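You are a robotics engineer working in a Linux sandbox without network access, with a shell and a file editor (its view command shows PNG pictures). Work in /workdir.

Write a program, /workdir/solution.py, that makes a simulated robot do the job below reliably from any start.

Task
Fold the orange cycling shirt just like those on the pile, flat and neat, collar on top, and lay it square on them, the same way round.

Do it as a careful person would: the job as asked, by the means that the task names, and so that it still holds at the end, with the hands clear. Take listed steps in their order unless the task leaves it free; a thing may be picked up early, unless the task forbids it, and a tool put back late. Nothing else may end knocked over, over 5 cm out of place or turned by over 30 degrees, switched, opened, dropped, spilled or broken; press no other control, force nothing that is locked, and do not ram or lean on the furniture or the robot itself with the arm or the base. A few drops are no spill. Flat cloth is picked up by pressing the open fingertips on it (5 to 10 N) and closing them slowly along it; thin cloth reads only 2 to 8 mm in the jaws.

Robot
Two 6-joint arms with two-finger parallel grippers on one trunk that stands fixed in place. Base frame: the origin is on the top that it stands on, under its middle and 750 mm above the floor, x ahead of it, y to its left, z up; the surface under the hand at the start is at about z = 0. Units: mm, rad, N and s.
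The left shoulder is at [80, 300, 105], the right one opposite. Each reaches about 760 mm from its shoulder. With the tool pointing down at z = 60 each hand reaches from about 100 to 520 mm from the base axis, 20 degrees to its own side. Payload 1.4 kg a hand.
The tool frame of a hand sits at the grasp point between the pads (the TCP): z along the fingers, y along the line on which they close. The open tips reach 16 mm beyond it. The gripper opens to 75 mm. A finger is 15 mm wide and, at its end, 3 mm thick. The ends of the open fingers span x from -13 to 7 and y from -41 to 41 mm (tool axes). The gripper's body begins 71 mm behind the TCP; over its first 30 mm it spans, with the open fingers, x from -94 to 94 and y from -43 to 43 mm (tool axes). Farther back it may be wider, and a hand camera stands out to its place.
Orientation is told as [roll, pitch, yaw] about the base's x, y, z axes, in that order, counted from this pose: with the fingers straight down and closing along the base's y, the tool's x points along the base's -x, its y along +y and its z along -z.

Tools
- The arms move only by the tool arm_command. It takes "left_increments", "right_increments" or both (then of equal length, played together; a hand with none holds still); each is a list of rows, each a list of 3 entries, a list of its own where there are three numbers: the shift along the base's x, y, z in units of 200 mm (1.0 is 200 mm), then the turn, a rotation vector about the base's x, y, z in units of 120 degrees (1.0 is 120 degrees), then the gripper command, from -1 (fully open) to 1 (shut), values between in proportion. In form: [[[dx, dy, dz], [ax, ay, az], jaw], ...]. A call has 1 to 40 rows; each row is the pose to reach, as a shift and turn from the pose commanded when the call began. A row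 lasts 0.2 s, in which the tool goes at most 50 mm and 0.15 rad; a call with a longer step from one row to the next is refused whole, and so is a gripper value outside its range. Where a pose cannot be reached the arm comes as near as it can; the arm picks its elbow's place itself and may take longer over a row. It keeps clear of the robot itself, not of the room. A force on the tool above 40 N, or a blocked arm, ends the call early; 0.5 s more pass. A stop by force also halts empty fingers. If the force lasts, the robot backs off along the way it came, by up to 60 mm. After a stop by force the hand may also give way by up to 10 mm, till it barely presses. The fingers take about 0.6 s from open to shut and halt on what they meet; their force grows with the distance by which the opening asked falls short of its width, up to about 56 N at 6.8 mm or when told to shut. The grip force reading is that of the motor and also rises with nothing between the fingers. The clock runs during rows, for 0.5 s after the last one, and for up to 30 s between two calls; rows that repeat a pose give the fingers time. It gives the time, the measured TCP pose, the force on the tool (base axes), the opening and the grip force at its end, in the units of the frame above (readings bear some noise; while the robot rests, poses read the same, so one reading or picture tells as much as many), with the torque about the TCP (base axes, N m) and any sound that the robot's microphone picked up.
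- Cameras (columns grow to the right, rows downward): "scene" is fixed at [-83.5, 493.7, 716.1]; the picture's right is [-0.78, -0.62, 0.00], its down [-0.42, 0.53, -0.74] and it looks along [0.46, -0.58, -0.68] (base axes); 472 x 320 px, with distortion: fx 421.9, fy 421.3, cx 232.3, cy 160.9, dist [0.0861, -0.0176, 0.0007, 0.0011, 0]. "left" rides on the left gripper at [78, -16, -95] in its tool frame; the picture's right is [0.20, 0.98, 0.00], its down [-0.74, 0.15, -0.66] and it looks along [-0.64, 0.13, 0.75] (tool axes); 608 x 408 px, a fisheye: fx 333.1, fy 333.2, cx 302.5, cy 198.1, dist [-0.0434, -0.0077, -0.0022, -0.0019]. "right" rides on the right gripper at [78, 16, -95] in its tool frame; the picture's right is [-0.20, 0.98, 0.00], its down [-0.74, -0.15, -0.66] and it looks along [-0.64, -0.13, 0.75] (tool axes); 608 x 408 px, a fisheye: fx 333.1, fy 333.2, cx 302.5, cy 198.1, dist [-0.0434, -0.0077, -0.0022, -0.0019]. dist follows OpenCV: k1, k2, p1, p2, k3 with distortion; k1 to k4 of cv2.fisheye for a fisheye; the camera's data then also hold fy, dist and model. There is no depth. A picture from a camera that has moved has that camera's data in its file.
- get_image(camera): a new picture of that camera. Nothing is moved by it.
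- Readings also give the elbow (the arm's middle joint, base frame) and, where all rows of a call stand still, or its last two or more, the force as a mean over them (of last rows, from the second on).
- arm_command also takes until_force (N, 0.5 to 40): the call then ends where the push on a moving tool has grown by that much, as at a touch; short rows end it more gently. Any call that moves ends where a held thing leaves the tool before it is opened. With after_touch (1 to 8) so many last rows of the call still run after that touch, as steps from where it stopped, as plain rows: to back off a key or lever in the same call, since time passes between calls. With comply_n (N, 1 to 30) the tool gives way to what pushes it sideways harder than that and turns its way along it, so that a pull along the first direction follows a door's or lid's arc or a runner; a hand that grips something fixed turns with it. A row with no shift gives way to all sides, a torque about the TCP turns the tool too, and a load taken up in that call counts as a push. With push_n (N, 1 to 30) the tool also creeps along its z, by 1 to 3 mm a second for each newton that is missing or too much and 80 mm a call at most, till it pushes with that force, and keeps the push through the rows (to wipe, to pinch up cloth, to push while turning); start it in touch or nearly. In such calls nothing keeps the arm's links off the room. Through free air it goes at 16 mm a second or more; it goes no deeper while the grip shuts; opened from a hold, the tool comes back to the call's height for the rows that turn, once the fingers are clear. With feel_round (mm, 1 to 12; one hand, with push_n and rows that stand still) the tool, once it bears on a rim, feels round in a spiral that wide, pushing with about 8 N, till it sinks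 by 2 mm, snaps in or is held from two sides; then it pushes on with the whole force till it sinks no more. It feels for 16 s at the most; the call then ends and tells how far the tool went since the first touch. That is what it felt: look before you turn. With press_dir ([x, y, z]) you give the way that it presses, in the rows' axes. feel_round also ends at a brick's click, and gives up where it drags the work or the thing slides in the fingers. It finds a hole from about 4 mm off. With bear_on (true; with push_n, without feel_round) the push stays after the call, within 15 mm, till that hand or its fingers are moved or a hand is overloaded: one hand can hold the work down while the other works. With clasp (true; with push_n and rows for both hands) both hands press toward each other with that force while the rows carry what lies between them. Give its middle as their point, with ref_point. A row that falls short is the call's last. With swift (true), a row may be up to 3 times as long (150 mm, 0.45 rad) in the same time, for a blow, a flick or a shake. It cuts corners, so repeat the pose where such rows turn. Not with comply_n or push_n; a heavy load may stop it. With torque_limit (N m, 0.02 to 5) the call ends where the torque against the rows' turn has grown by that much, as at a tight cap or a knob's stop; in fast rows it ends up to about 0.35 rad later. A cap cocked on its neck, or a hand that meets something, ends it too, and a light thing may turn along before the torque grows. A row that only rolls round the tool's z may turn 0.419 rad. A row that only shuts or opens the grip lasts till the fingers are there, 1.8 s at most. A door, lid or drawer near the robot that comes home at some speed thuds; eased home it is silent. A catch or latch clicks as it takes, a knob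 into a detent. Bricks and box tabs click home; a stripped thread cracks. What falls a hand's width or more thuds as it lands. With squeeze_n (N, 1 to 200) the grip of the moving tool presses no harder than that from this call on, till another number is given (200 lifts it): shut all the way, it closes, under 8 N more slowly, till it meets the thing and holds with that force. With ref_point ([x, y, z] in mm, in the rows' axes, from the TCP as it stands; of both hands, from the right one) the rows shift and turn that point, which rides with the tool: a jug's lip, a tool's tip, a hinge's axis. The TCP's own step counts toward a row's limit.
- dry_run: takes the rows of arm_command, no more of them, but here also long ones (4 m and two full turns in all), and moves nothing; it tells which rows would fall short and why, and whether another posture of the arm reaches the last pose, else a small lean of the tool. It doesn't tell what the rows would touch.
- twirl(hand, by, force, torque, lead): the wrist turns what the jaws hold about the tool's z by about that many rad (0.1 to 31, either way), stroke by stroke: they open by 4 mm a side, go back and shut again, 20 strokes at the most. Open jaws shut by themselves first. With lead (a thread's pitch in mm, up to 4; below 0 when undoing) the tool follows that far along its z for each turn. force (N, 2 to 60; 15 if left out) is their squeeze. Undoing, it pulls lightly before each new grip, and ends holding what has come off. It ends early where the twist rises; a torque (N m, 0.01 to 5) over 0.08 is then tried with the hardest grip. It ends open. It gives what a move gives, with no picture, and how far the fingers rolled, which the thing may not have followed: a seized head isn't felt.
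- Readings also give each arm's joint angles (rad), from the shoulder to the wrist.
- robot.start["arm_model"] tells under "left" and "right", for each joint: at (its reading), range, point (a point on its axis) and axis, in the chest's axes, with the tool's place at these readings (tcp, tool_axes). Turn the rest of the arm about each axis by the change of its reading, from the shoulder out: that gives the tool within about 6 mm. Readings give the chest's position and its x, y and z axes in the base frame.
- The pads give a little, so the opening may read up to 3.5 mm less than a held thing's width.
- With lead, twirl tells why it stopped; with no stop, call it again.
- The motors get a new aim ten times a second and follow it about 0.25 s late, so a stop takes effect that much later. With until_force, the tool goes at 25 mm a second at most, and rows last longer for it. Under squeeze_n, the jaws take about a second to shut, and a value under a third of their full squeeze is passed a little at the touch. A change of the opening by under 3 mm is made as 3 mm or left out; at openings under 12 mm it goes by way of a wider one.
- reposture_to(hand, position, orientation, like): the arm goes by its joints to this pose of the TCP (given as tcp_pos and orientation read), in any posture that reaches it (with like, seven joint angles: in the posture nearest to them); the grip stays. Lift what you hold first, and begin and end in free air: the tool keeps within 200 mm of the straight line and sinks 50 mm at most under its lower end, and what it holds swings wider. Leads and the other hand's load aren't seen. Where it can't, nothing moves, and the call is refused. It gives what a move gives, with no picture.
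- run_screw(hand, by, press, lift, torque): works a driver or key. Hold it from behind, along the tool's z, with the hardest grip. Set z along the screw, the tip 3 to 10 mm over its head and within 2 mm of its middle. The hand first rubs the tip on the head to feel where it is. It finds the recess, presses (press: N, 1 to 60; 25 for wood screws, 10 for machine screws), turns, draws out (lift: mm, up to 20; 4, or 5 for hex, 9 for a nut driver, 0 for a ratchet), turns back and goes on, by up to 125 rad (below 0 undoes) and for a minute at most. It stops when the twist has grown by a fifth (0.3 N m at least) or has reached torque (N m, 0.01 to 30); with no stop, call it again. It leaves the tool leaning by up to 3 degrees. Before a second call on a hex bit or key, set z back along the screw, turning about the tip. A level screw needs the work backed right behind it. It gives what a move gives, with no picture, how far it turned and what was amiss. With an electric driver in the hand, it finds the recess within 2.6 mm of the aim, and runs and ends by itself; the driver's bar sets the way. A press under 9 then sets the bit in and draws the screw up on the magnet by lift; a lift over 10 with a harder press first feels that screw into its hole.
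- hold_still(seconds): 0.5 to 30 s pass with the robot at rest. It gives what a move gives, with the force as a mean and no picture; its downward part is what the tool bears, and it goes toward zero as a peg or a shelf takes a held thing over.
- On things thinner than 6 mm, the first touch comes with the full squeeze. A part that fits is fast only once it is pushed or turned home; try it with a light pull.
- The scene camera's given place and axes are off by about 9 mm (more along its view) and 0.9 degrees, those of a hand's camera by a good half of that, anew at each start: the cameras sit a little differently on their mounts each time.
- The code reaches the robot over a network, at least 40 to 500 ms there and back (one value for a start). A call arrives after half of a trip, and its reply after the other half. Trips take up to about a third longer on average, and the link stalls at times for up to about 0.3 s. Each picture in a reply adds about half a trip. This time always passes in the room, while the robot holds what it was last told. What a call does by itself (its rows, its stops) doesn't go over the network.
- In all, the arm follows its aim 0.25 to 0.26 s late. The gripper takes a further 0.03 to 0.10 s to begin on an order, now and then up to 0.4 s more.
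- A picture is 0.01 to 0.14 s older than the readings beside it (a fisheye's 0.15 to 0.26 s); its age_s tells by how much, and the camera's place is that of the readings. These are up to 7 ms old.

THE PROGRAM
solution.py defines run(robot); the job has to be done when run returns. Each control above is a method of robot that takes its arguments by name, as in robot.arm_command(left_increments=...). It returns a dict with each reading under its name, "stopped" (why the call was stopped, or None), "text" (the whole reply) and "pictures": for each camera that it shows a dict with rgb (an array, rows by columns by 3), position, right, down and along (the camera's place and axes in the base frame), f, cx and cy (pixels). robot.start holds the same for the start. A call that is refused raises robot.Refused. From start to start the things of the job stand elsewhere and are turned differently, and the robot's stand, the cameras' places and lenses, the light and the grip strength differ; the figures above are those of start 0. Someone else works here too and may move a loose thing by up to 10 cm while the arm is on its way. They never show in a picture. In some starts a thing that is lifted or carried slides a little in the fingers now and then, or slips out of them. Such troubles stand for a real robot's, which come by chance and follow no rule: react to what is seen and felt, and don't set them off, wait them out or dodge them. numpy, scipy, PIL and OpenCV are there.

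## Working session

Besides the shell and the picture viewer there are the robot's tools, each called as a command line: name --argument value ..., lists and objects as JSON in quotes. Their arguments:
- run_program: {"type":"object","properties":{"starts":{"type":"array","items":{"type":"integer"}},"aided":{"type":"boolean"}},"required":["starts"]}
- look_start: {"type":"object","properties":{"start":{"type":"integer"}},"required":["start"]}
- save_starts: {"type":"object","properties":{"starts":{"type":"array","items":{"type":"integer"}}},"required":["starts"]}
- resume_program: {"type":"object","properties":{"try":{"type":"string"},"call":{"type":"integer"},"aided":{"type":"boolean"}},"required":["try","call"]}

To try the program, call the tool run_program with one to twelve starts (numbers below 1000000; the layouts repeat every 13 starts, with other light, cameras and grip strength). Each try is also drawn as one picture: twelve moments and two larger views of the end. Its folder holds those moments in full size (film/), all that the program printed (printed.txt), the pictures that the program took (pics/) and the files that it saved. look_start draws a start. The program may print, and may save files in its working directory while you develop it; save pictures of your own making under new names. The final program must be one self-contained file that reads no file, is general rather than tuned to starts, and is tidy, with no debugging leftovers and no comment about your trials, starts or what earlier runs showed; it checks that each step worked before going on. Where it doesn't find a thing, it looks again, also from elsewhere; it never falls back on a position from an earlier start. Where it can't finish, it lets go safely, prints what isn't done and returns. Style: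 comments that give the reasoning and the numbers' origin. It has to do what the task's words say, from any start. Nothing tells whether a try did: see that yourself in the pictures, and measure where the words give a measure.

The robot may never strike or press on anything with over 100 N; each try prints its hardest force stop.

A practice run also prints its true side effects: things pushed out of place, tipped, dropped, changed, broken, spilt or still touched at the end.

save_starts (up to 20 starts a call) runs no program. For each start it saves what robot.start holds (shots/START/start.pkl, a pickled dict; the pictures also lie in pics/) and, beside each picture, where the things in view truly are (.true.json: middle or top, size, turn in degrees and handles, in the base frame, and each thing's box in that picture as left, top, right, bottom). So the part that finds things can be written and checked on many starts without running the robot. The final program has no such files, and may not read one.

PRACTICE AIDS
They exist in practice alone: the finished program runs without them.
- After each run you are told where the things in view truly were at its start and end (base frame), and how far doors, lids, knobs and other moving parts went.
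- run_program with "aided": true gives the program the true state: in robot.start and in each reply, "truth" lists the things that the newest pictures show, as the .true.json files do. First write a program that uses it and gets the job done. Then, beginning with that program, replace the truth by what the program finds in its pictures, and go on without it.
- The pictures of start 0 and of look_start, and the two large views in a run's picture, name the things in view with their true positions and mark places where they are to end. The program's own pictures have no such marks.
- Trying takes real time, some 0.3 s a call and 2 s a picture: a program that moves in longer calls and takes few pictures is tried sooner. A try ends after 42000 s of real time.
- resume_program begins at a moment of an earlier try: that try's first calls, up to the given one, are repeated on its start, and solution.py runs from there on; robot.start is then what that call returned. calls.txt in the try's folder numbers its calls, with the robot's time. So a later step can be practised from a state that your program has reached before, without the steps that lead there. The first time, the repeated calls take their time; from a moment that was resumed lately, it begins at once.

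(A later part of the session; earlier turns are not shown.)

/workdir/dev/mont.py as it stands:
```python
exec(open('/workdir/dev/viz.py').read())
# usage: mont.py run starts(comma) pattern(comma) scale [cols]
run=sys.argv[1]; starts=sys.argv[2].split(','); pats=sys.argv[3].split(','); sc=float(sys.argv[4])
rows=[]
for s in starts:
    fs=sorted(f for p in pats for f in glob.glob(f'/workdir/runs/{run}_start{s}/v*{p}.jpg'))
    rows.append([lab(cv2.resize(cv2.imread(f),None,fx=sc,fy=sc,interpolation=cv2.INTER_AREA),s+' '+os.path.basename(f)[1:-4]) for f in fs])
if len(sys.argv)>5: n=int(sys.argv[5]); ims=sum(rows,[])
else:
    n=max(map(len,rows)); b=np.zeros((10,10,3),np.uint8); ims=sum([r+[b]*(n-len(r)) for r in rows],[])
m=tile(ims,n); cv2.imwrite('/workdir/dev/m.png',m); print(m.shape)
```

run_program --starts '[0,1,2,3,7,8,4,5,6,10,11,12]' --aided true

```text
start 0: the program ran to its end; ended at 228 s after 129 calls; force stops 1, the hardest at 40 N; side effects: none; picture: runs/017_start0/film.png
truly, at the start (base frame, mm): orange cycling shirt middle [280.0, -11.0, 2.0], its own corners (two of the hem, then the upper outer ends) [[526.0, 133.0, 2.0], [495.0, -199.0, 2.0], [143.0, -252.0, 3.0], [189.0, 251.0, 3.0]], the middle of its top edge [78.0, 8.0, 2.0], 100% lying open; folded blue shirt middle [341.0, 448.0, 31.0], turned 63.0 degrees; folded yellow shirt middle [337.0, 455.0, 10.0], turned 60.0 degrees
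truly, at the end (base frame, mm): orange cycling shirt middle [353.0, 355.0, 33.0], its own corners (two of the hem, then the upper outer ends) [[272.0, 422.0, 53.0], [283.0, 499.0, 71.0], [353.0, 262.0, 3.0], [325.0, 327.0, 6.0]], the middle of its top edge [380.0, 271.0, 2.0], 29% lying open; folded blue shirt middle [333.0, 450.0, 31.0], turned 80.0 degrees; folded yellow shirt middle [324.0, 461.0, 10.0], turned 84.0 degrees
stop push_pile 13 (left hand): the force on the tool passed its limit

start 1: the program ran to its end; ended at 252 s after 129 calls; force stops 1, the hardest at 40 N; side effects: none; picture: runs/017_start1/film.png
truly, at the start (base frame, mm): orange cycling shirt middle [297.0, 34.0, 2.0], its own corners (two of the hem, then the upper outer ends) [[529.0, 200.0, 2.0], [528.0, -133.0, 2.0], [182.0, -218.0, 3.0], [183.0, 287.0, 3.0]], the middle of its top edge [94.0, 34.0, 2.0], 100% lying open; folded blue shirt middle [287.0, 499.0, 31.0], turned 101.0 degrees; folded yellow shirt middle [273.0, 498.0, 10.0], turned 99.0 degrees
truly, at the end (base frame, mm): orange cycling shirt middle [327.0, 515.0, 61.0], its own corners (two of the hem, then the upper outer ends) [[257.0, 483.0, 57.0], [233.0, 521.0, 47.0], [326.0, 457.0, 65.0], [295.0, 544.0, 67.0]], the middle of its top edge [235.0, 478.0, 45.0], 24% lying open; folded blue shirt middle [296.0, 492.0, 31.0], turned 98.0 degrees; folded yellow shirt middle [284.0, 479.0, 10.0], turned 97.0 degrees
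truly, parts that move: olive e-bike rear brake lever turns from 0 (shut) to 24 (open) degrees: -0 at the start, -0 to -0 on the way, -0 at the end
stop push_pile 14 (left hand): the force on the tool passed its limit

start 2: the program ran to its end; ended at 265 s after 121 calls; force stops 1, the hardest at 40 N; side effects: none; picture: runs/017_start2/film.png
truly, at the start (base frame, mm): orange cycling shirt middle [274.0, -3.0, 2.0], its own corners (two of the hem, then the upper outer ends) [[509.0, 159.0, 2.0], [502.0, -174.0, 2.0], [154.0, -253.0, 3.0], [164.0, 252.0, 3.0]], the middle of its top edge [71.0, 1.0, 2.0], 100% lying open; folded blue shirt middle [323.0, 481.0, 31.0], turned 121.0 degrees; folded yellow shirt middle [310.0, 486.0, 10.0], turned 118.0 degrees
truly, at the end (base frame, mm): orange cycling shirt middle [325.0, 503.0, 56.0], its own corners (two of the hem, then the upper outer ends) [[225.0, 436.0, 60.0], [239.0, 470.0, 53.0], [353.0, 453.0, 53.0], [280.0, 550.0, 67.0]], the middle of its top edge [250.0, 460.0, 62.0], 25% lying open; folded blue shirt middle [312.0, 491.0, 31.0], turned 120.0 degrees
stop push_pile 12 (left hand): the force on the tool passed its limit

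start 3: the program ran to its end; ended at 257 s after 140 calls; force stops 1, the hardest at 40 N; side effects: none; picture: runs/017_start3/film.png
truly, at the start (base frame, mm): orange cycling shirt middle [297.0, 11.0, 2.0], its own corners (two of the hem, then the upper outer ends) [[521.0, 187.0, 2.0], [535.0, -146.0, 2.0], [193.0, -246.0, 3.0], [172.0, 258.0, 3.0]], the middle of its top edge [94.0, 2.0, 2.0], 100% lying open; folded blue shirt middle [295.0, 458.0, 31.0], turned 63.0 degrees; folded yellow shirt middle [292.0, 465.0, 10.0], turned 60.0 degrees
truly, at the end (base frame, mm): orange cycling shirt middle [368.0, 381.0, 34.0], its own corners (two of the hem, then the upper outer ends) [[265.0, 474.0, 58.0], [298.0, 542.0, 61.0], [395.0, 270.0, 6.0], [349.0, 351.0, 6.0]], the middle of its top edge [414.0, 269.0, 2.0], 30% lying open; folded blue shirt middle [332.0, 479.0, 31.0], turned 68.0 degrees; folded yellow shirt middle [325.0, 482.0, 10.0], turned 69.0 degrees
truly, parts that move: olive e-bike rear brake lever turns from 0 (shut) to 24 (open) degrees: -0 at the start, -0 to -0 on the way, -0 at the end
stop push_pile 14 (left hand): the force on the tool passed its limit

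start 7: the program ran to its end; ended at 230 s after 139 calls; force stops 1, the hardest at 40 N; side effects: none; picture: runs/017_start7/film.png
truly, at the start (base frame, mm): orange cycling shirt middle [278.0, -9.0, 2.0], its own corners (two of the hem, then the upper outer ends) [[511.0, 155.0, 2.0], [508.0, -178.0, 2.0], [160.0, -260.0, 3.0], [167.0, 244.0, 3.0]], the middle of its top edge [75.0, -7.0, 2.0], 100% lying open; folded blue shirt middle [282.0, 479.0, 31.0], turned 66.0 degrees; folded yellow shirt middle [277.0, 485.0, 10.0], turned 64.0 degrees
truly, at the end (base frame, mm): orange cycling shirt middle [284.0, 406.0, 38.0], its own corners (two of the hem, then the upper outer ends) [[190.0, 458.0, 60.0], [205.0, 535.0, 54.0], [290.0, 320.0, 2.0], [222.0, 374.0, 21.0]], the middle of its top edge [281.0, 306.0, 2.0], 31% lying open; folded blue shirt middle [275.0, 482.0, 31.0], turned 79.0 degrees; folded yellow shirt middle [264.0, 490.0, 10.0], turned 79.0 degrees
stop push_pile 14 (left hand): the force on the tool passed its limit

start 8: the program ran to its end; ended at 220 s after 132 calls; force stops 0; side effects: none; picture: runs/017_start8/film.png
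truly, at the start (base frame, mm): orange cycling shirt middle [284.0, -15.0, 2.0], its own corners (two of the hem, then the upper outer ends) [[499.0, 173.0, 2.0], [530.0, -159.0, 2.0], [193.0, -277.0, 3.0], [146.0, 226.0, 3.0]], the middle of its top edge [82.0, -34.0, 2.0], 100% lying open; folded blue shirt middle [338.0, 400.0, 31.0], turned 86.0 degrees; folded yellow shirt middle [328.0, 412.0, 10.0], turned 83.0 degrees
truly, at the end (base frame, mm): orange cycling shirt middle [355.0, 411.0, 54.0], its own corners (two of the hem, then the upper outer ends) [[283.0, 360.0, 43.0], [274.0, 481.0, 44.0], [292.0, 368.0, 43.0], [304.0, 467.0, 66.0]], the middle of its top edge [235.0, 428.0, 43.0], 29% lying open; folded blue shirt middle [344.0, 399.0, 31.0], turned 87.0 degrees; folded yellow shirt middle [331.0, 393.0, 10.0], turned 87.0 degrees
truly, parts that move: olive e-bike rear brake lever turns from 0 (shut) to 24 (open) degrees: -0 at the start, -0 to -0 on the way, -0 at the end

start 4: the program ran to its end; ended at 260 s after 134 calls; force stops 0; side effects: none; picture: runs/017_start4/film.png
truly, at the start (base frame, mm): orange cycling shirt middle [429.0, -236.0, 2.0], its own corners (two of the hem, then the upper outer ends) [[448.0, 49.0, 2.0], [705.0, -163.0, 2.0], [552.0, -485.0, 3.0], [162.0, -165.0, 3.0]], the middle of its top edge [301.0, -393.0, 2.0], 100% lying open; folded blue shirt middle [285.0, 125.0, 31.0], turned 130.0 degrees; folded yellow shirt middle [269.0, 127.0, 10.0], turned 128.0 degrees
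truly, at the end (base frame, mm): orange cycling shirt middle [294.0, 176.0, 62.0], its own corners (two of the hem, then the upper outer ends) [[251.0, 42.0, 68.0], [227.0, 130.0, 50.0], [330.0, 152.0, 69.0], [229.0, 200.0, 61.0]], the middle of its top edge [223.0, 207.0, 71.0], 23% lying open; olive e-bike rear brake lever middle [9.0, -475.0, 332.0], turned to -0.0 degrees (shut 0.0, open 24.0); folded blue shirt middle [285.0, 125.0, 31.0], turned 130.0 degrees; folded yellow shirt middle [269.0, 127.0, 10.0], turned 128.0 degrees
truly, parts that move: olive e-bike rear brake lever turns from 0 (shut) to 24 (open) degrees: -0 at the start, -0 to -0 on the way, -0 at the end

start 5: the program ran to its end; ended at 241 s after 132 calls; force stops 0; side effects: none; picture: runs/017_start5/film.png
truly, at the start (base frame, mm): orange cycling shirt middle [410.0, -261.0, 2.0], its own corners (two of the hem, then the upper outer ends) [[453.0, 22.0, 2.0], [691.0, -211.0, 2.0], [510.0, -519.0, 3.0], [149.0, -166.0, 3.0]], the middle of its top edge [268.0, -405.0, 2.0], 100% lying open; folded blue shirt middle [271.0, 107.0, 31.0], turned 139.0 degrees; folded yellow shirt middle [258.0, 101.0, 10.0], turned 136.0 degrees
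truly, at the end (base frame, mm): orange cycling shirt middle [286.0, 126.0, 54.0], its own corners (two of the hem, then the upper outer ends) [[259.0, 47.0, 50.0], [191.0, 108.0, 46.0], [299.0, 61.0, 52.0], [208.0, 121.0, 61.0]], the middle of its top edge [213.0, 23.0, 43.0], 30% lying open; folded blue shirt middle [271.0, 107.0, 31.0], turned 139.0 degrees; folded yellow shirt middle [258.0, 101.0, 10.0], turned 136.0 degrees
truly, parts that move: olive e-bike rear brake lever turns from 0 (shut) to 24 (open) degrees: -0 at the start, -0 to -0 on the way, -0 at the end

start 6: the program ran to its end; ended at 247 s after 125 calls; force stops 0; side effects: none; picture: runs/017_start6/film.png
truly, at the start (base frame, mm): orange cycling shirt middle [468.0, -263.0, 2.0], its own corners (two of the hem, then the upper outer ends) [[584.0, -2.0, 2.0], [752.0, -290.0, 2.0], [497.0, -537.0, 2.0], [241.0, -103.0, 3.0]], the middle of its top edge [293.0, -365.0, 2.0], 100% lying open; folded blue shirt middle [270.0, 106.0, 31.0], turned 137.0 degrees; folded yellow shirt middle [257.0, 103.0, 10.0], turned 135.0 degrees
truly, at the end (base frame, mm): orange cycling shirt middle [307.0, 55.0, 44.0], its own corners (two of the hem, then the upper outer ends) [[239.0, 36.0, 73.0], [209.0, 135.0, 50.0], [363.0, 0.0, 1.0], [255.0, -17.0, 47.0]], the middle of its top edge [340.0, -56.0, 2.0], 31% lying open; olive e-bike rear brake lever middle [9.0, -475.0, 332.0], turned to -0.0 degrees (shut 0.0, open 24.0); folded blue shirt middle [270.0, 106.0, 31.0], turned 137.0 degrees; folded yellow shirt middle [257.0, 103.0, 10.0], turned 135.0 degrees
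truly, parts that move: olive e-bike rear brake lever turns from 0 (shut) to 24 (open) degrees: -0 at the start, -0 to -0 on the way, -0 at the end

start 10: the program ran to its end; ended at 208 s after 117 calls; force stops 0; side effects: none; picture: runs/017_start10/film.png
truly, at the start (base frame, mm): orange cycling shirt middle [448.0, -278.0, 2.0], its own corners (two of the hem, then the upper outer ends) [[526.0, -3.0, 2.0], [733.0, -264.0, 2.0], [516.0, -546.0, 3.0], [202.0, -151.0, 3.0]], the middle of its top edge [290.0, -404.0, 2.0], 100% lying open; folded blue shirt middle [266.0, 142.0, 31.0], turned 139.0 degrees; folded yellow shirt middle [253.0, 136.0, 10.0], turned 136.0 degrees
truly, at the end (base frame, mm): orange cycling shirt middle [281.0, 198.0, 61.0], its own corners (two of the hem, then the upper outer ends) [[279.0, 79.0, 65.0], [187.0, 110.0, 58.0], [272.0, 254.0, 100.0], [229.0, 177.0, 68.0]], the middle of its top edge [217.0, 228.0, 25.0], 29% lying open; folded blue shirt middle [266.0, 142.0, 31.0], turned 139.0 degrees; olive e-bike rear brake lever middle [9.0, -475.0, 332.0], turned to -0.0 degrees (shut 0.0, open 24.0); folded yellow shirt middle [253.0, 136.0, 10.0], turned 136.0 degrees
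truly, parts that move: olive e-bike rear brake lever turns from 0 (shut) to 24 (open) degrees: -0 at the start, -0 to -0 on the way, -0 at the end

start 11: the program ran to its end; ended at 181 s after 99 calls; force stops 0; side effects: bike shirt is still touched; picture: runs/017_start11/film.png
truly, at the start (base frame, mm): orange cycling shirt middle [431.0, -251.0, 2.0], its own corners (two of the hem, then the upper outer ends) [[508.0, 24.0, 2.0], [716.0, -235.0, 2.0], [500.0, -519.0, 3.0], [184.0, -126.0, 3.0]], the middle of its top edge [273.0, -378.0, 2.0], 100% lying open; folded blue shirt middle [240.0, 99.0, 31.0], turned 129.0 degrees; folded yellow shirt middle [224.0, 103.0, 10.0], turned 126.0 degrees
truly, at the end (base frame, mm): orange cycling shirt middle [111.0, -129.0, 15.0], its own corners (two of the hem, then the upper outer ends) [[214.0, -128.0, 24.0], [199.0, -192.0, 23.0], [54.0, -50.0, 20.0], [28.0, -152.0, 13.0]], the middle of its top edge [-23.0, -130.0, 2.0], 29% lying open; folded blue shirt middle [240.0, 99.0, 31.0], turned 129.0 degrees; folded yellow shirt middle [224.0, 103.0, 10.0], turned 126.0 degrees
truly, parts that move: olive e-bike rear brake lever turns from 0 (shut) to 24 (open) degrees: -0 at the start, -0 to -0 on the way, -0 at the end
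stop fold_in_half 5 (left hand): the arm was blocked (arm near the other 
stop fold_in_half 5 (left hand): the arm was blocked (arm near the other 
stop fold_in_half 4 (left hand): the arm was blocked (hand on the other a
stop fold_in_half 4 (left hand): the arm was blocked (hand on the other a
Not done: the cloth is out of the two hands' reach

start 12: the program ran to its end; ended at 252 s after 125 calls; force stops 0; side effects: none; picture: runs/017_start12/film.png
truly, at the start (base frame, mm): orange cycling shirt middle [420.0, -245.0, 2.0], its own corners (two of the hem, then the upper outer ends) [[440.0, 39.0, 2.0], [696.0, -173.0, 2.0], [542.0, -494.0, 3.0], [153.0, -173.0, 3.0]], the middle of its top edge [291.0, -401.0, 2.0], 100% lying open; folded blue shirt middle [284.0, 119.0, 31.0], turned 134.0 degrees; folded yellow shirt middle [270.0, 119.0, 10.0], turned 132.0 degrees
truly, at the end (base frame, mm): orange cycling shirt middle [302.0, 133.0, 53.0], its own corners (two of the hem, then the upper outer ends) [[297.0, 37.0, 52.0], [185.0, 147.0, 51.0], [294.0, 64.0, 48.0], [221.0, 120.0, 49.0]], the middle of its top edge [223.0, 32.0, 43.0], 31% lying open; olive e-bike rear brake lever middle [9.0, -475.0, 332.0], turned to -0.0 degrees (shut 0.0, open 24.0); folded blue shirt middle [284.0, 119.0, 31.0], turned 135.0 degrees; folded yellow shirt middle [270.0, 119.0, 10.0], turned 132.0 degrees
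truly, parts that move: olive e-bike rear brake lever turns from 0 (shut) to 24 (open) degrees: -0 at the start, -0 to -0 on the way, -0 at the end
```

```bash
cd /workdir; python3 dev/mont.py 017 0,1,2,3,7,8 top,pack,final 0.45; ls runs/017_start0
```

```text
(1416, 1755, 3)
calls.txt
film
film.png
log.txt
moves.pkl
pics
printed.txt
solution.py
v01_table.jpg
v02_top.jpg
v03_top.jpg
v04_top.jpg
v05_fold_in_half_laidl.jpg
v06_fold_in_half_laidr.jpg
v07_pack.jpg
v08_pack.jpg
v09_lay_pinchedl.jpg
v10_lay_pinchedr.jpg
v11_lay_apexl.jpg
v12_lay_apexr.jpg
v13_lay_laidl.jpg
v14_lay_laidr.jpg
v15_final.jpg
v16_final.jpg
v17_final.jpg
views.pkl
```

View /workdir/dev/m.png

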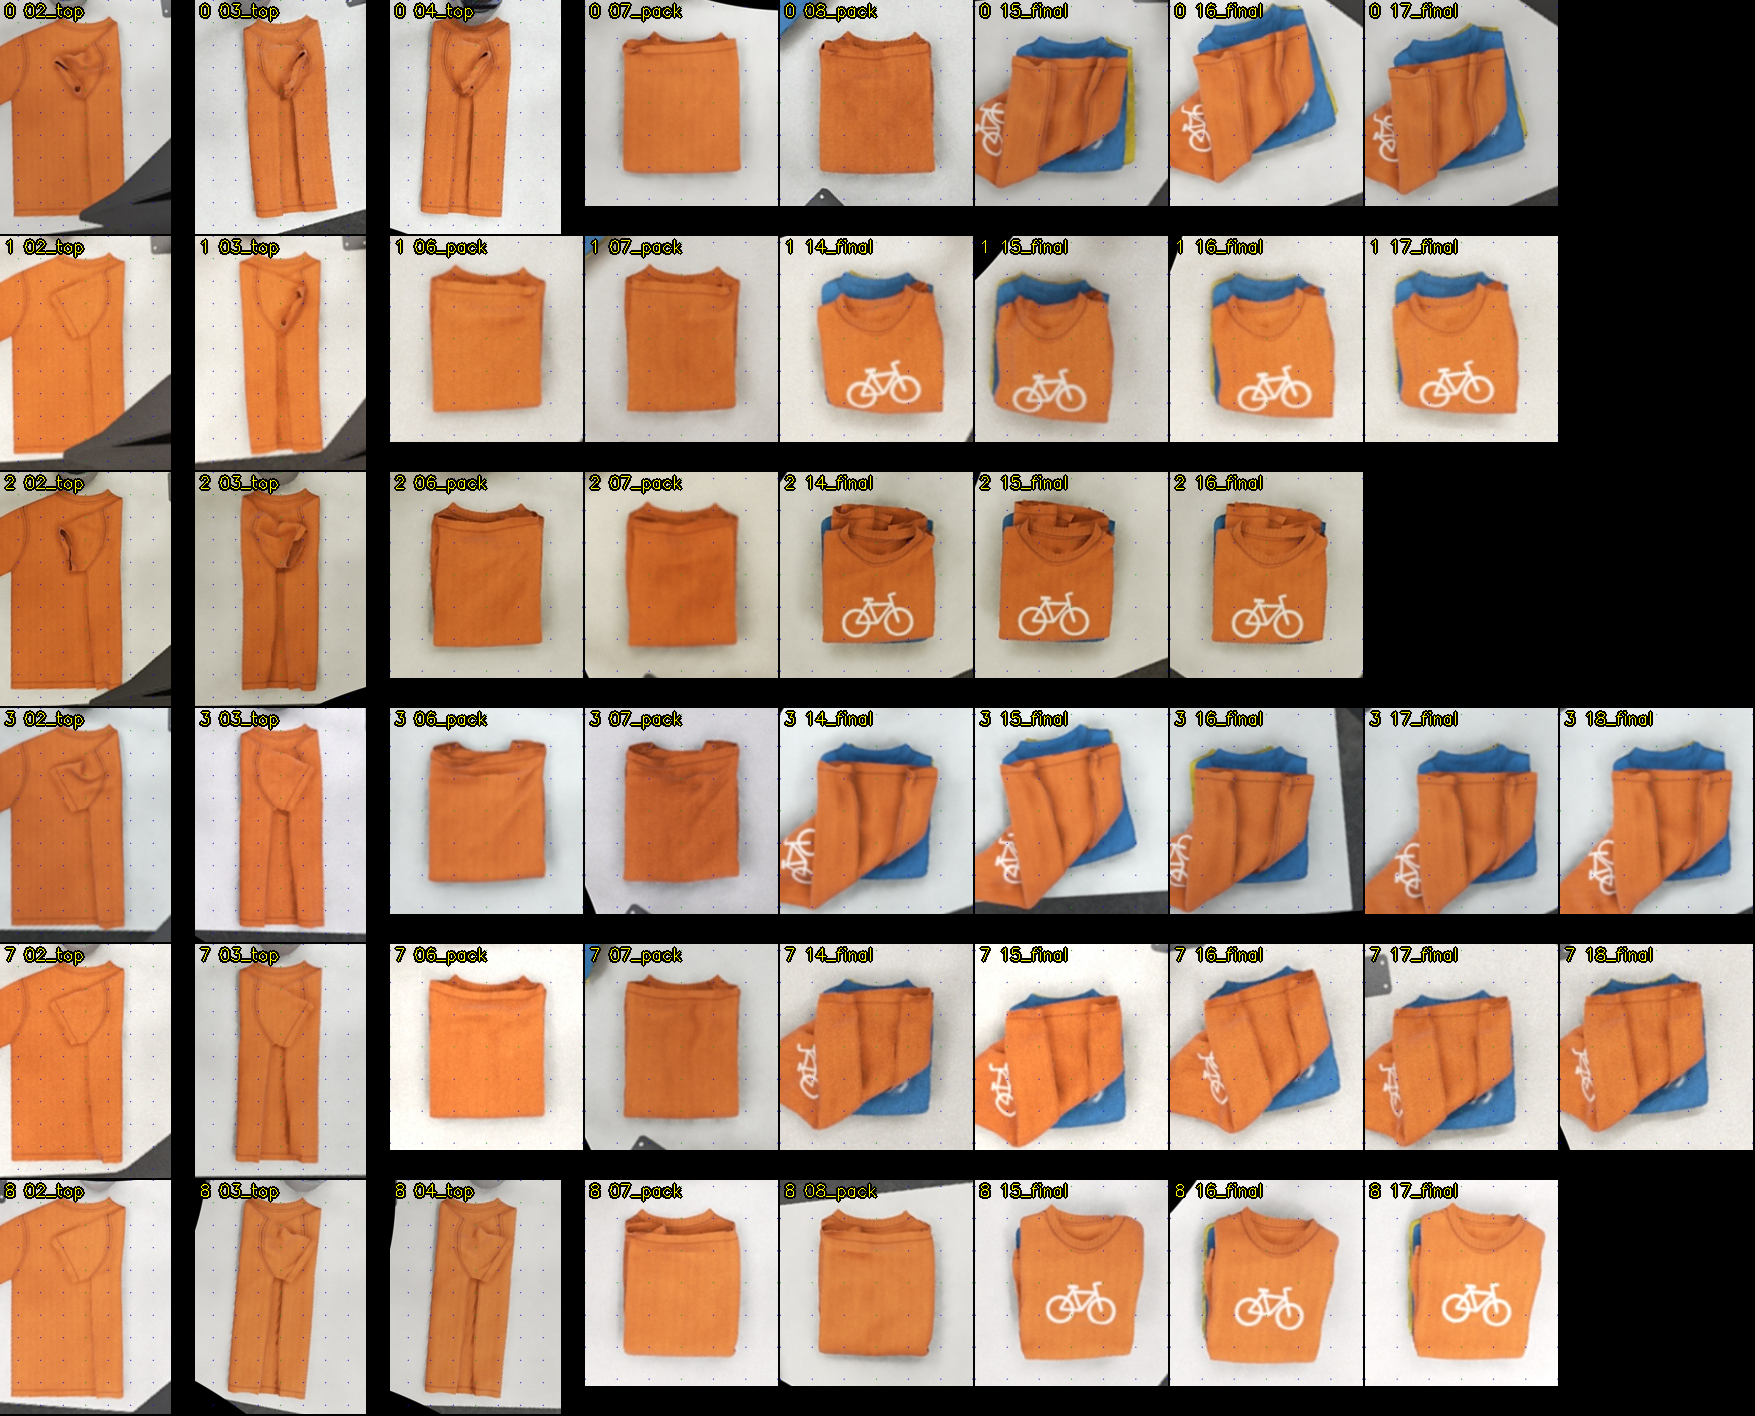

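```bash
cd /workdir; python3 dev/mont.py 017 4,5,6,10,11,12 top,pack,final 0.45; for s in 0 1 2 3 7 8 4 5 6 10 11 12; do echo "--- $s"; grep -E "^(GAP|MISFIT|PACKET|FAILED|STOPPED|Trace)" runs/017_start$s/log.txt | cut -c1-100 | tr '\n' ';'; echo; done
```

```text
(1416, 1560, 3)
--- 0
GAP fold_sleeve 2.9;GAP fold_sleeve 2.9;GAP fold_in_half 2.8 3.6;PACKET left [231. -16.] -6.5 220.0 181.0;PACKET right [ 255. -164.] 224.9 221.0 177.0;GAP lay 2.6 2.6;PACKET left [297.  60.] 313.3 295.0 132.0;MISFIT [ 38.  38.   1. -55.] [  -5.  -48. -130.   -1.  -10.  -79.] [ 20.2  -37.18] -0.82;PACKET left [319. 421.] 297.3 288.0 143.0;PACKET left [345. 412.] 289.0 274.0 143.0;
--- 1
GAP fold_sleeve 3.1;GAP fold_sleeve 3.6;GAP fold_in_half 2.2 2.5;PACKET left [256.  47.] -5.2 226.0 174.0;PACKET right [ 266. -167.] 220.5 227.0 173.0;GAP lay 2.2 1.7;PACKET left [316. 111.] 357.7 201.0 146.0;MISFIT [40. 25. -1.  5.] [28. -0.  8.  2. 16. 16.] [16.4  4.5] 0.06;PACKET left [329. 176.] 351.4 202.0 140.0;PACKET left [339. 366.] 371.4 200.0 146.0;PACKET left [320. 499.] 372.1 199.0 148.0;
--- 2
GAP fold_sleeve 2.8;GAP fold_sleeve 3.2;GAP fold_in_half 3.2 2.8;PACKET left [216.  19.] 2.9 224.0 173.0;PACKET right [ 254. -162.] 214.8 224.0 172.0;GAP lay 3.2 3.6;PACKET left [324. 148.] 335.7 216.0 173.0;MISFIT [-1.  5. -4. -8.] [ 8.  4.  5. -1.  3.  2.] [-2.73  3.09] 0.0;PACKET left [335. 180.] 336.6 218.0 173.0;PACKET left [305. 496.] 391.3 218.0 174.0;
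--- 3
GAP fold_sleeve 2.7;GAP fold_sleeve 3.6;GAP fold_in_half 3.3 3.3;PACKET left [254.   8.] 6.0 223.0 181.0;PACKET right [ 256. -175.] 215.1 221.0 177.0;GAP lay 3.6 3.0;PACKET left [357. 132.] 301.9 314.0 136.0;MISFIT [ 33.  37.  17. -46.] [  -4.   -8. -111.    6.   -3.  -59.] [ 33.31 -38.38] -0.68;PACKET left [406. 415.] 333.0 293.0 137.0;PACKET left [381. 546.] 316.0 274.0 143.0;PACKET left [355. 455.] 301.5 287.0 140.0;PACKET left [352. 450.] 300.6 284.0 141.0;
--- 7
GAP fold_sleeve 3.5;GAP fold_sleeve 3.1;GAP fold_in_half 3.5 3.4;PACKET left [232.   4.] -2.1 223.0 180.0;PACKET right [ 247. -171.] 214.5 223.0 178.0;GAP lay 3.9 4.0;PACKET left [333.  75.] -41.3 306.0 158.0;MISFIT [ 25.  17.   4. -57.] [ -4. -88. -91.  -1.  -3. -87.] [  4.25 -37.62] -0.93;PACKET left [320.  65.] -37.3 311.0 158.0;PACKET left [266. 471.] -49.9 284.0 159.0;PACKET left [216. 474.] -57.8 281.0 155.0;PACKET left [260. 469.] -66.8 273.0 156.0;
--- 8
GAP fold_sleeve 2.8;GAP fold_sleeve 2.8;GAP fold_in_half 3.4 2.0;PACKET left [234. -16.] -6.8 230.0 181.0;PACKET right [ 402. -175.] 174.1 227.0 181.0;GAP lay 6.1 6.2;PACKET left [324. 113.] -0.3 237.0 191.0;MISFIT [-3.  4.  9.  5.] [10.  1.  8. 23. 20.  8.] [ 1.8  10.22] -0.06;PACKET left [332. 224.] -12.0 237.0 189.0;PACKET left [341. 415.] -5.5 237.0 191.0;
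--- 4
GAP fold_sleeve 3.5;GAP fold_sleeve 2.7;GAP fold_in_half 3.9 2.0;PACKET right [ 306. -190.] 40.3 225.0 175.0;PACKET right [ 274. -182.] 203.8 226.0 173.0;GAP lay 0.8 2.7;FAILED lay;PACKET right [ 282. -177.] 202.0 223.0 174.0;GAP lay 2.3 3.9;PACKET left [285. 137.] 60.5 235.0 166.0;MISFIT [27. 61. -2. 10.] [-2.  3. 21.  6. 26. 35.] [ 6.29 11.24] 0.34;
--- 5
GAP fold_sleeve 2.9;GAP fold_sleeve 3.1;GAP fold_in_half 3.1 1.1;FAILED fold_in_half;GAP fold_in_half 3.3 2.0;PACKET right [ 293. -183.] 31.7 229.0 177.0;PACKET right [ 420. -123.] 200.3 231.0 176.0;GAP lay 6.6 6.6;PACKET left [285. 114.] 50.1 240.0 188.0;MISFIT [ 1. -5. 19. 17.] [-11.  -7.  -4.  -2.  14.   1.] [7.41 0.56] 0.03;
--- 6
GAP fold_sleeve 3.1;GAP fold_sleeve 3.1;GAP fold_in_half 2.4 3.1;PACKET right [ 291. -170.] 33.8 217.0 180.0;PACKET right [ 261. -188.] 226.3 220.0 176.0;GAP lay 1.8 3.3;PACKET left [301.  57.] 105.4 299.0 155.0;MISFIT [  3.  45. -19. -40.] [-118.  -65.  -17.    8.   13.  -65.] [-20.32 -52.81] 1.01;
--- 10
GAP fold_sleeve 3.9;GAP fold_sleeve 3.6;GAP fold_in_half 3.2 2.0;PACKET right [ 314. -213.] 39.0 228.0 179.0;PACKET right [ 283. -165.] 226.1 228.0 177.0;GAP lay 2.2 2.5;PACKET left [295. 166.] 60.6 234.0 197.0;MISFIT [44. 32. 27. 36.] [ -8. -18.   0.  -6.   9.  28.] [33.3   5.96] 0.22;
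--- 11
GAP fold_sleeve 3.2;GAP fold_sleeve 3.2;GAP fold_in_half 3.2 2.9;STOPPED the right hand fell short 5;STOPPED the right hand fell short 5;STOPPED stopped in row 5 (left hand): the arm was blocked (arm near the other arm); the commanded po;FAILED fold_in_half;GAP fold_in_half 3.8 3.2;STOPPED the left hand fell short 6;STOPPED the left hand fell short 6;STOPPED the left hand fell short 6;FAILED fold_in_half;
--- 12
GAP fold_sleeve 2.8;GAP fold_sleeve 3.1;GAP fold_in_half 3.1 3.8;PACKET right [ 310. -211.] 37.9 233.0 179.0;PACKET right [449. -96.] 203.2 235.0 178.0;GAP lay 6.3 5.9;PACKET left [285. 126.] 49.3 245.0 199.0;MISFIT [ 2. -7. 17. 18.] [-19. -15.  -7.   4.  17.   5.] [ 4.54 -0.88] 0.04;
```

View /workdir/dev/m.png

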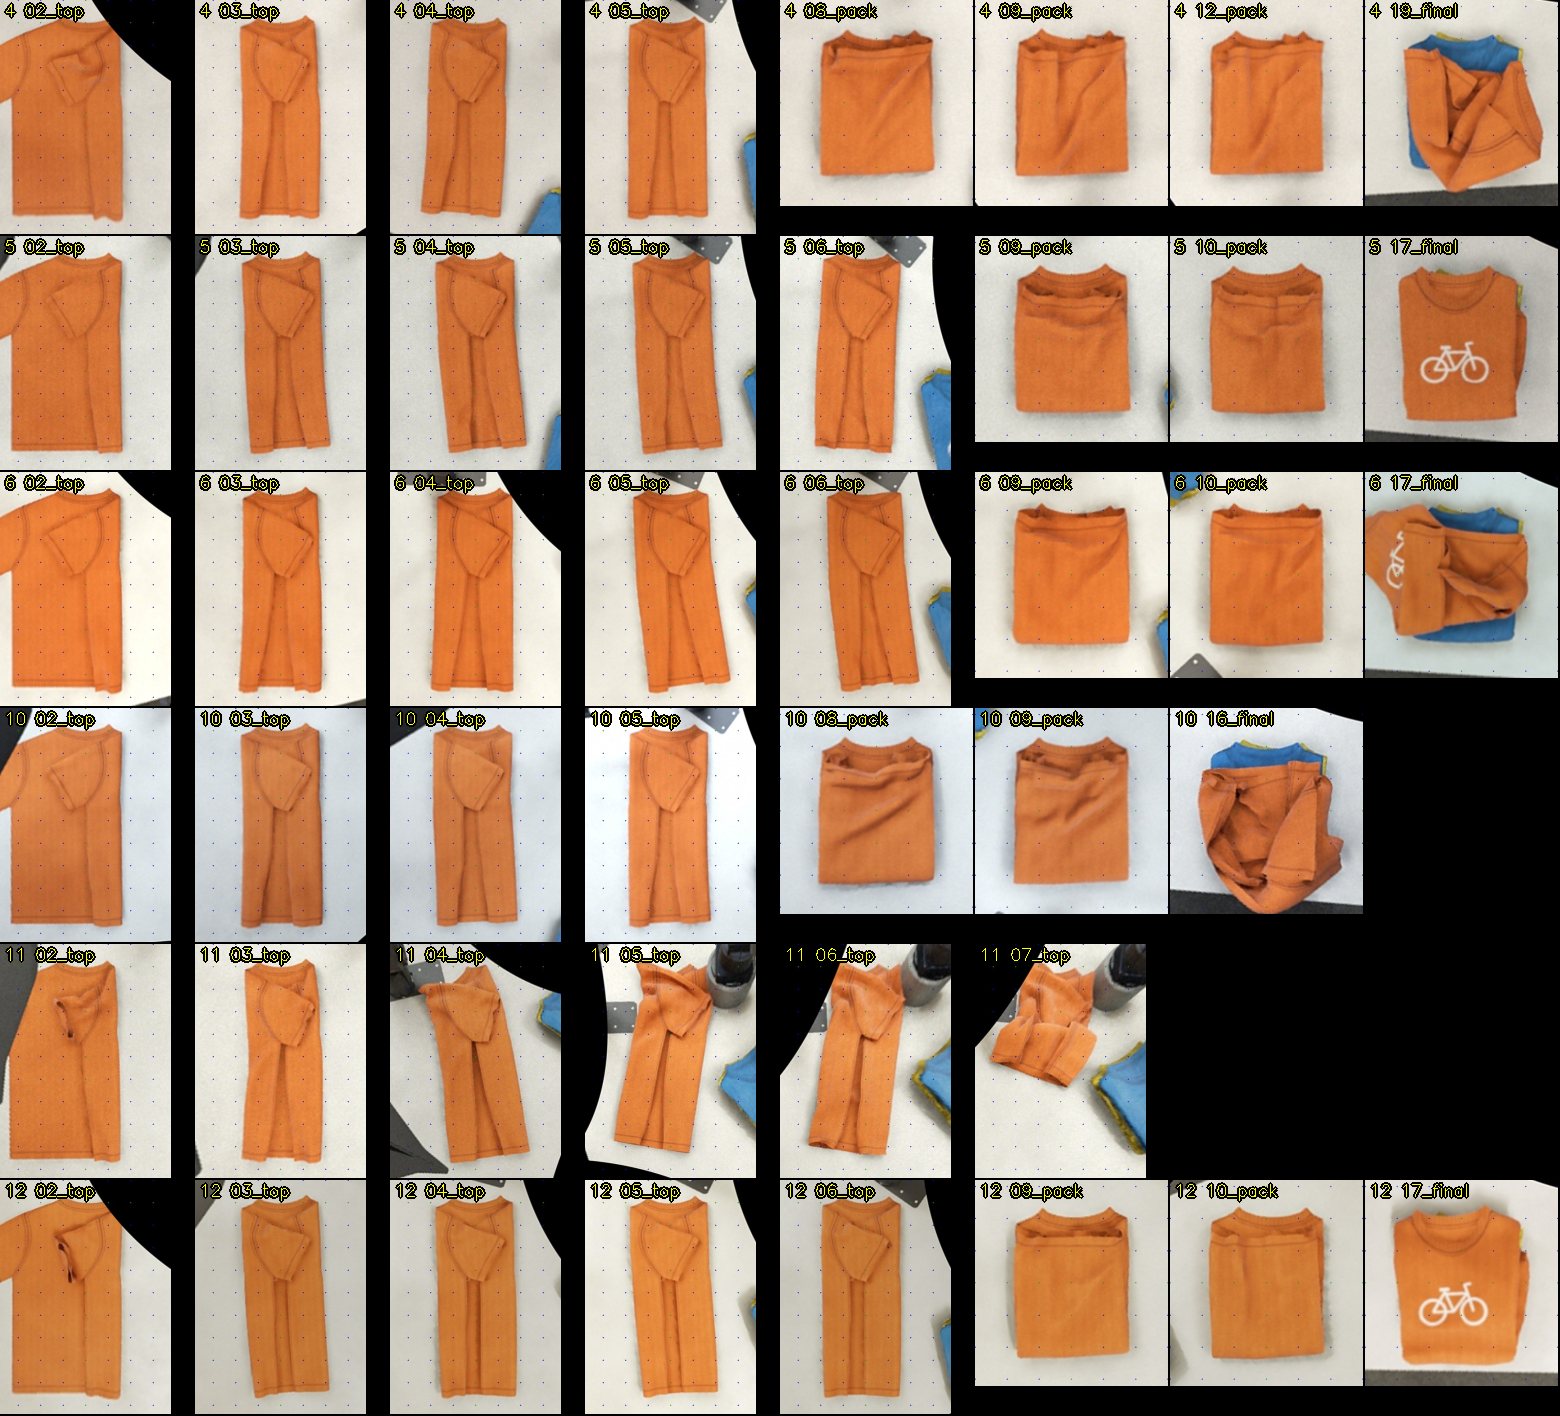

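```bash
cd /workdir; python3 dev/mont.py 017 5,8,12 lay_pinched,lay_apex,lay_laid 0.52 6
```

```text
Traceback (most recent call last):
  File "/workdir/dev/mont.py", line 11, in <module>
    m=tile(ims,n); cv2.imwrite('/workdir/dev/m.png',m); print(m.shape)
  File "<string>", line 22, in tile
ValueError: max() iterable argument is empty
```

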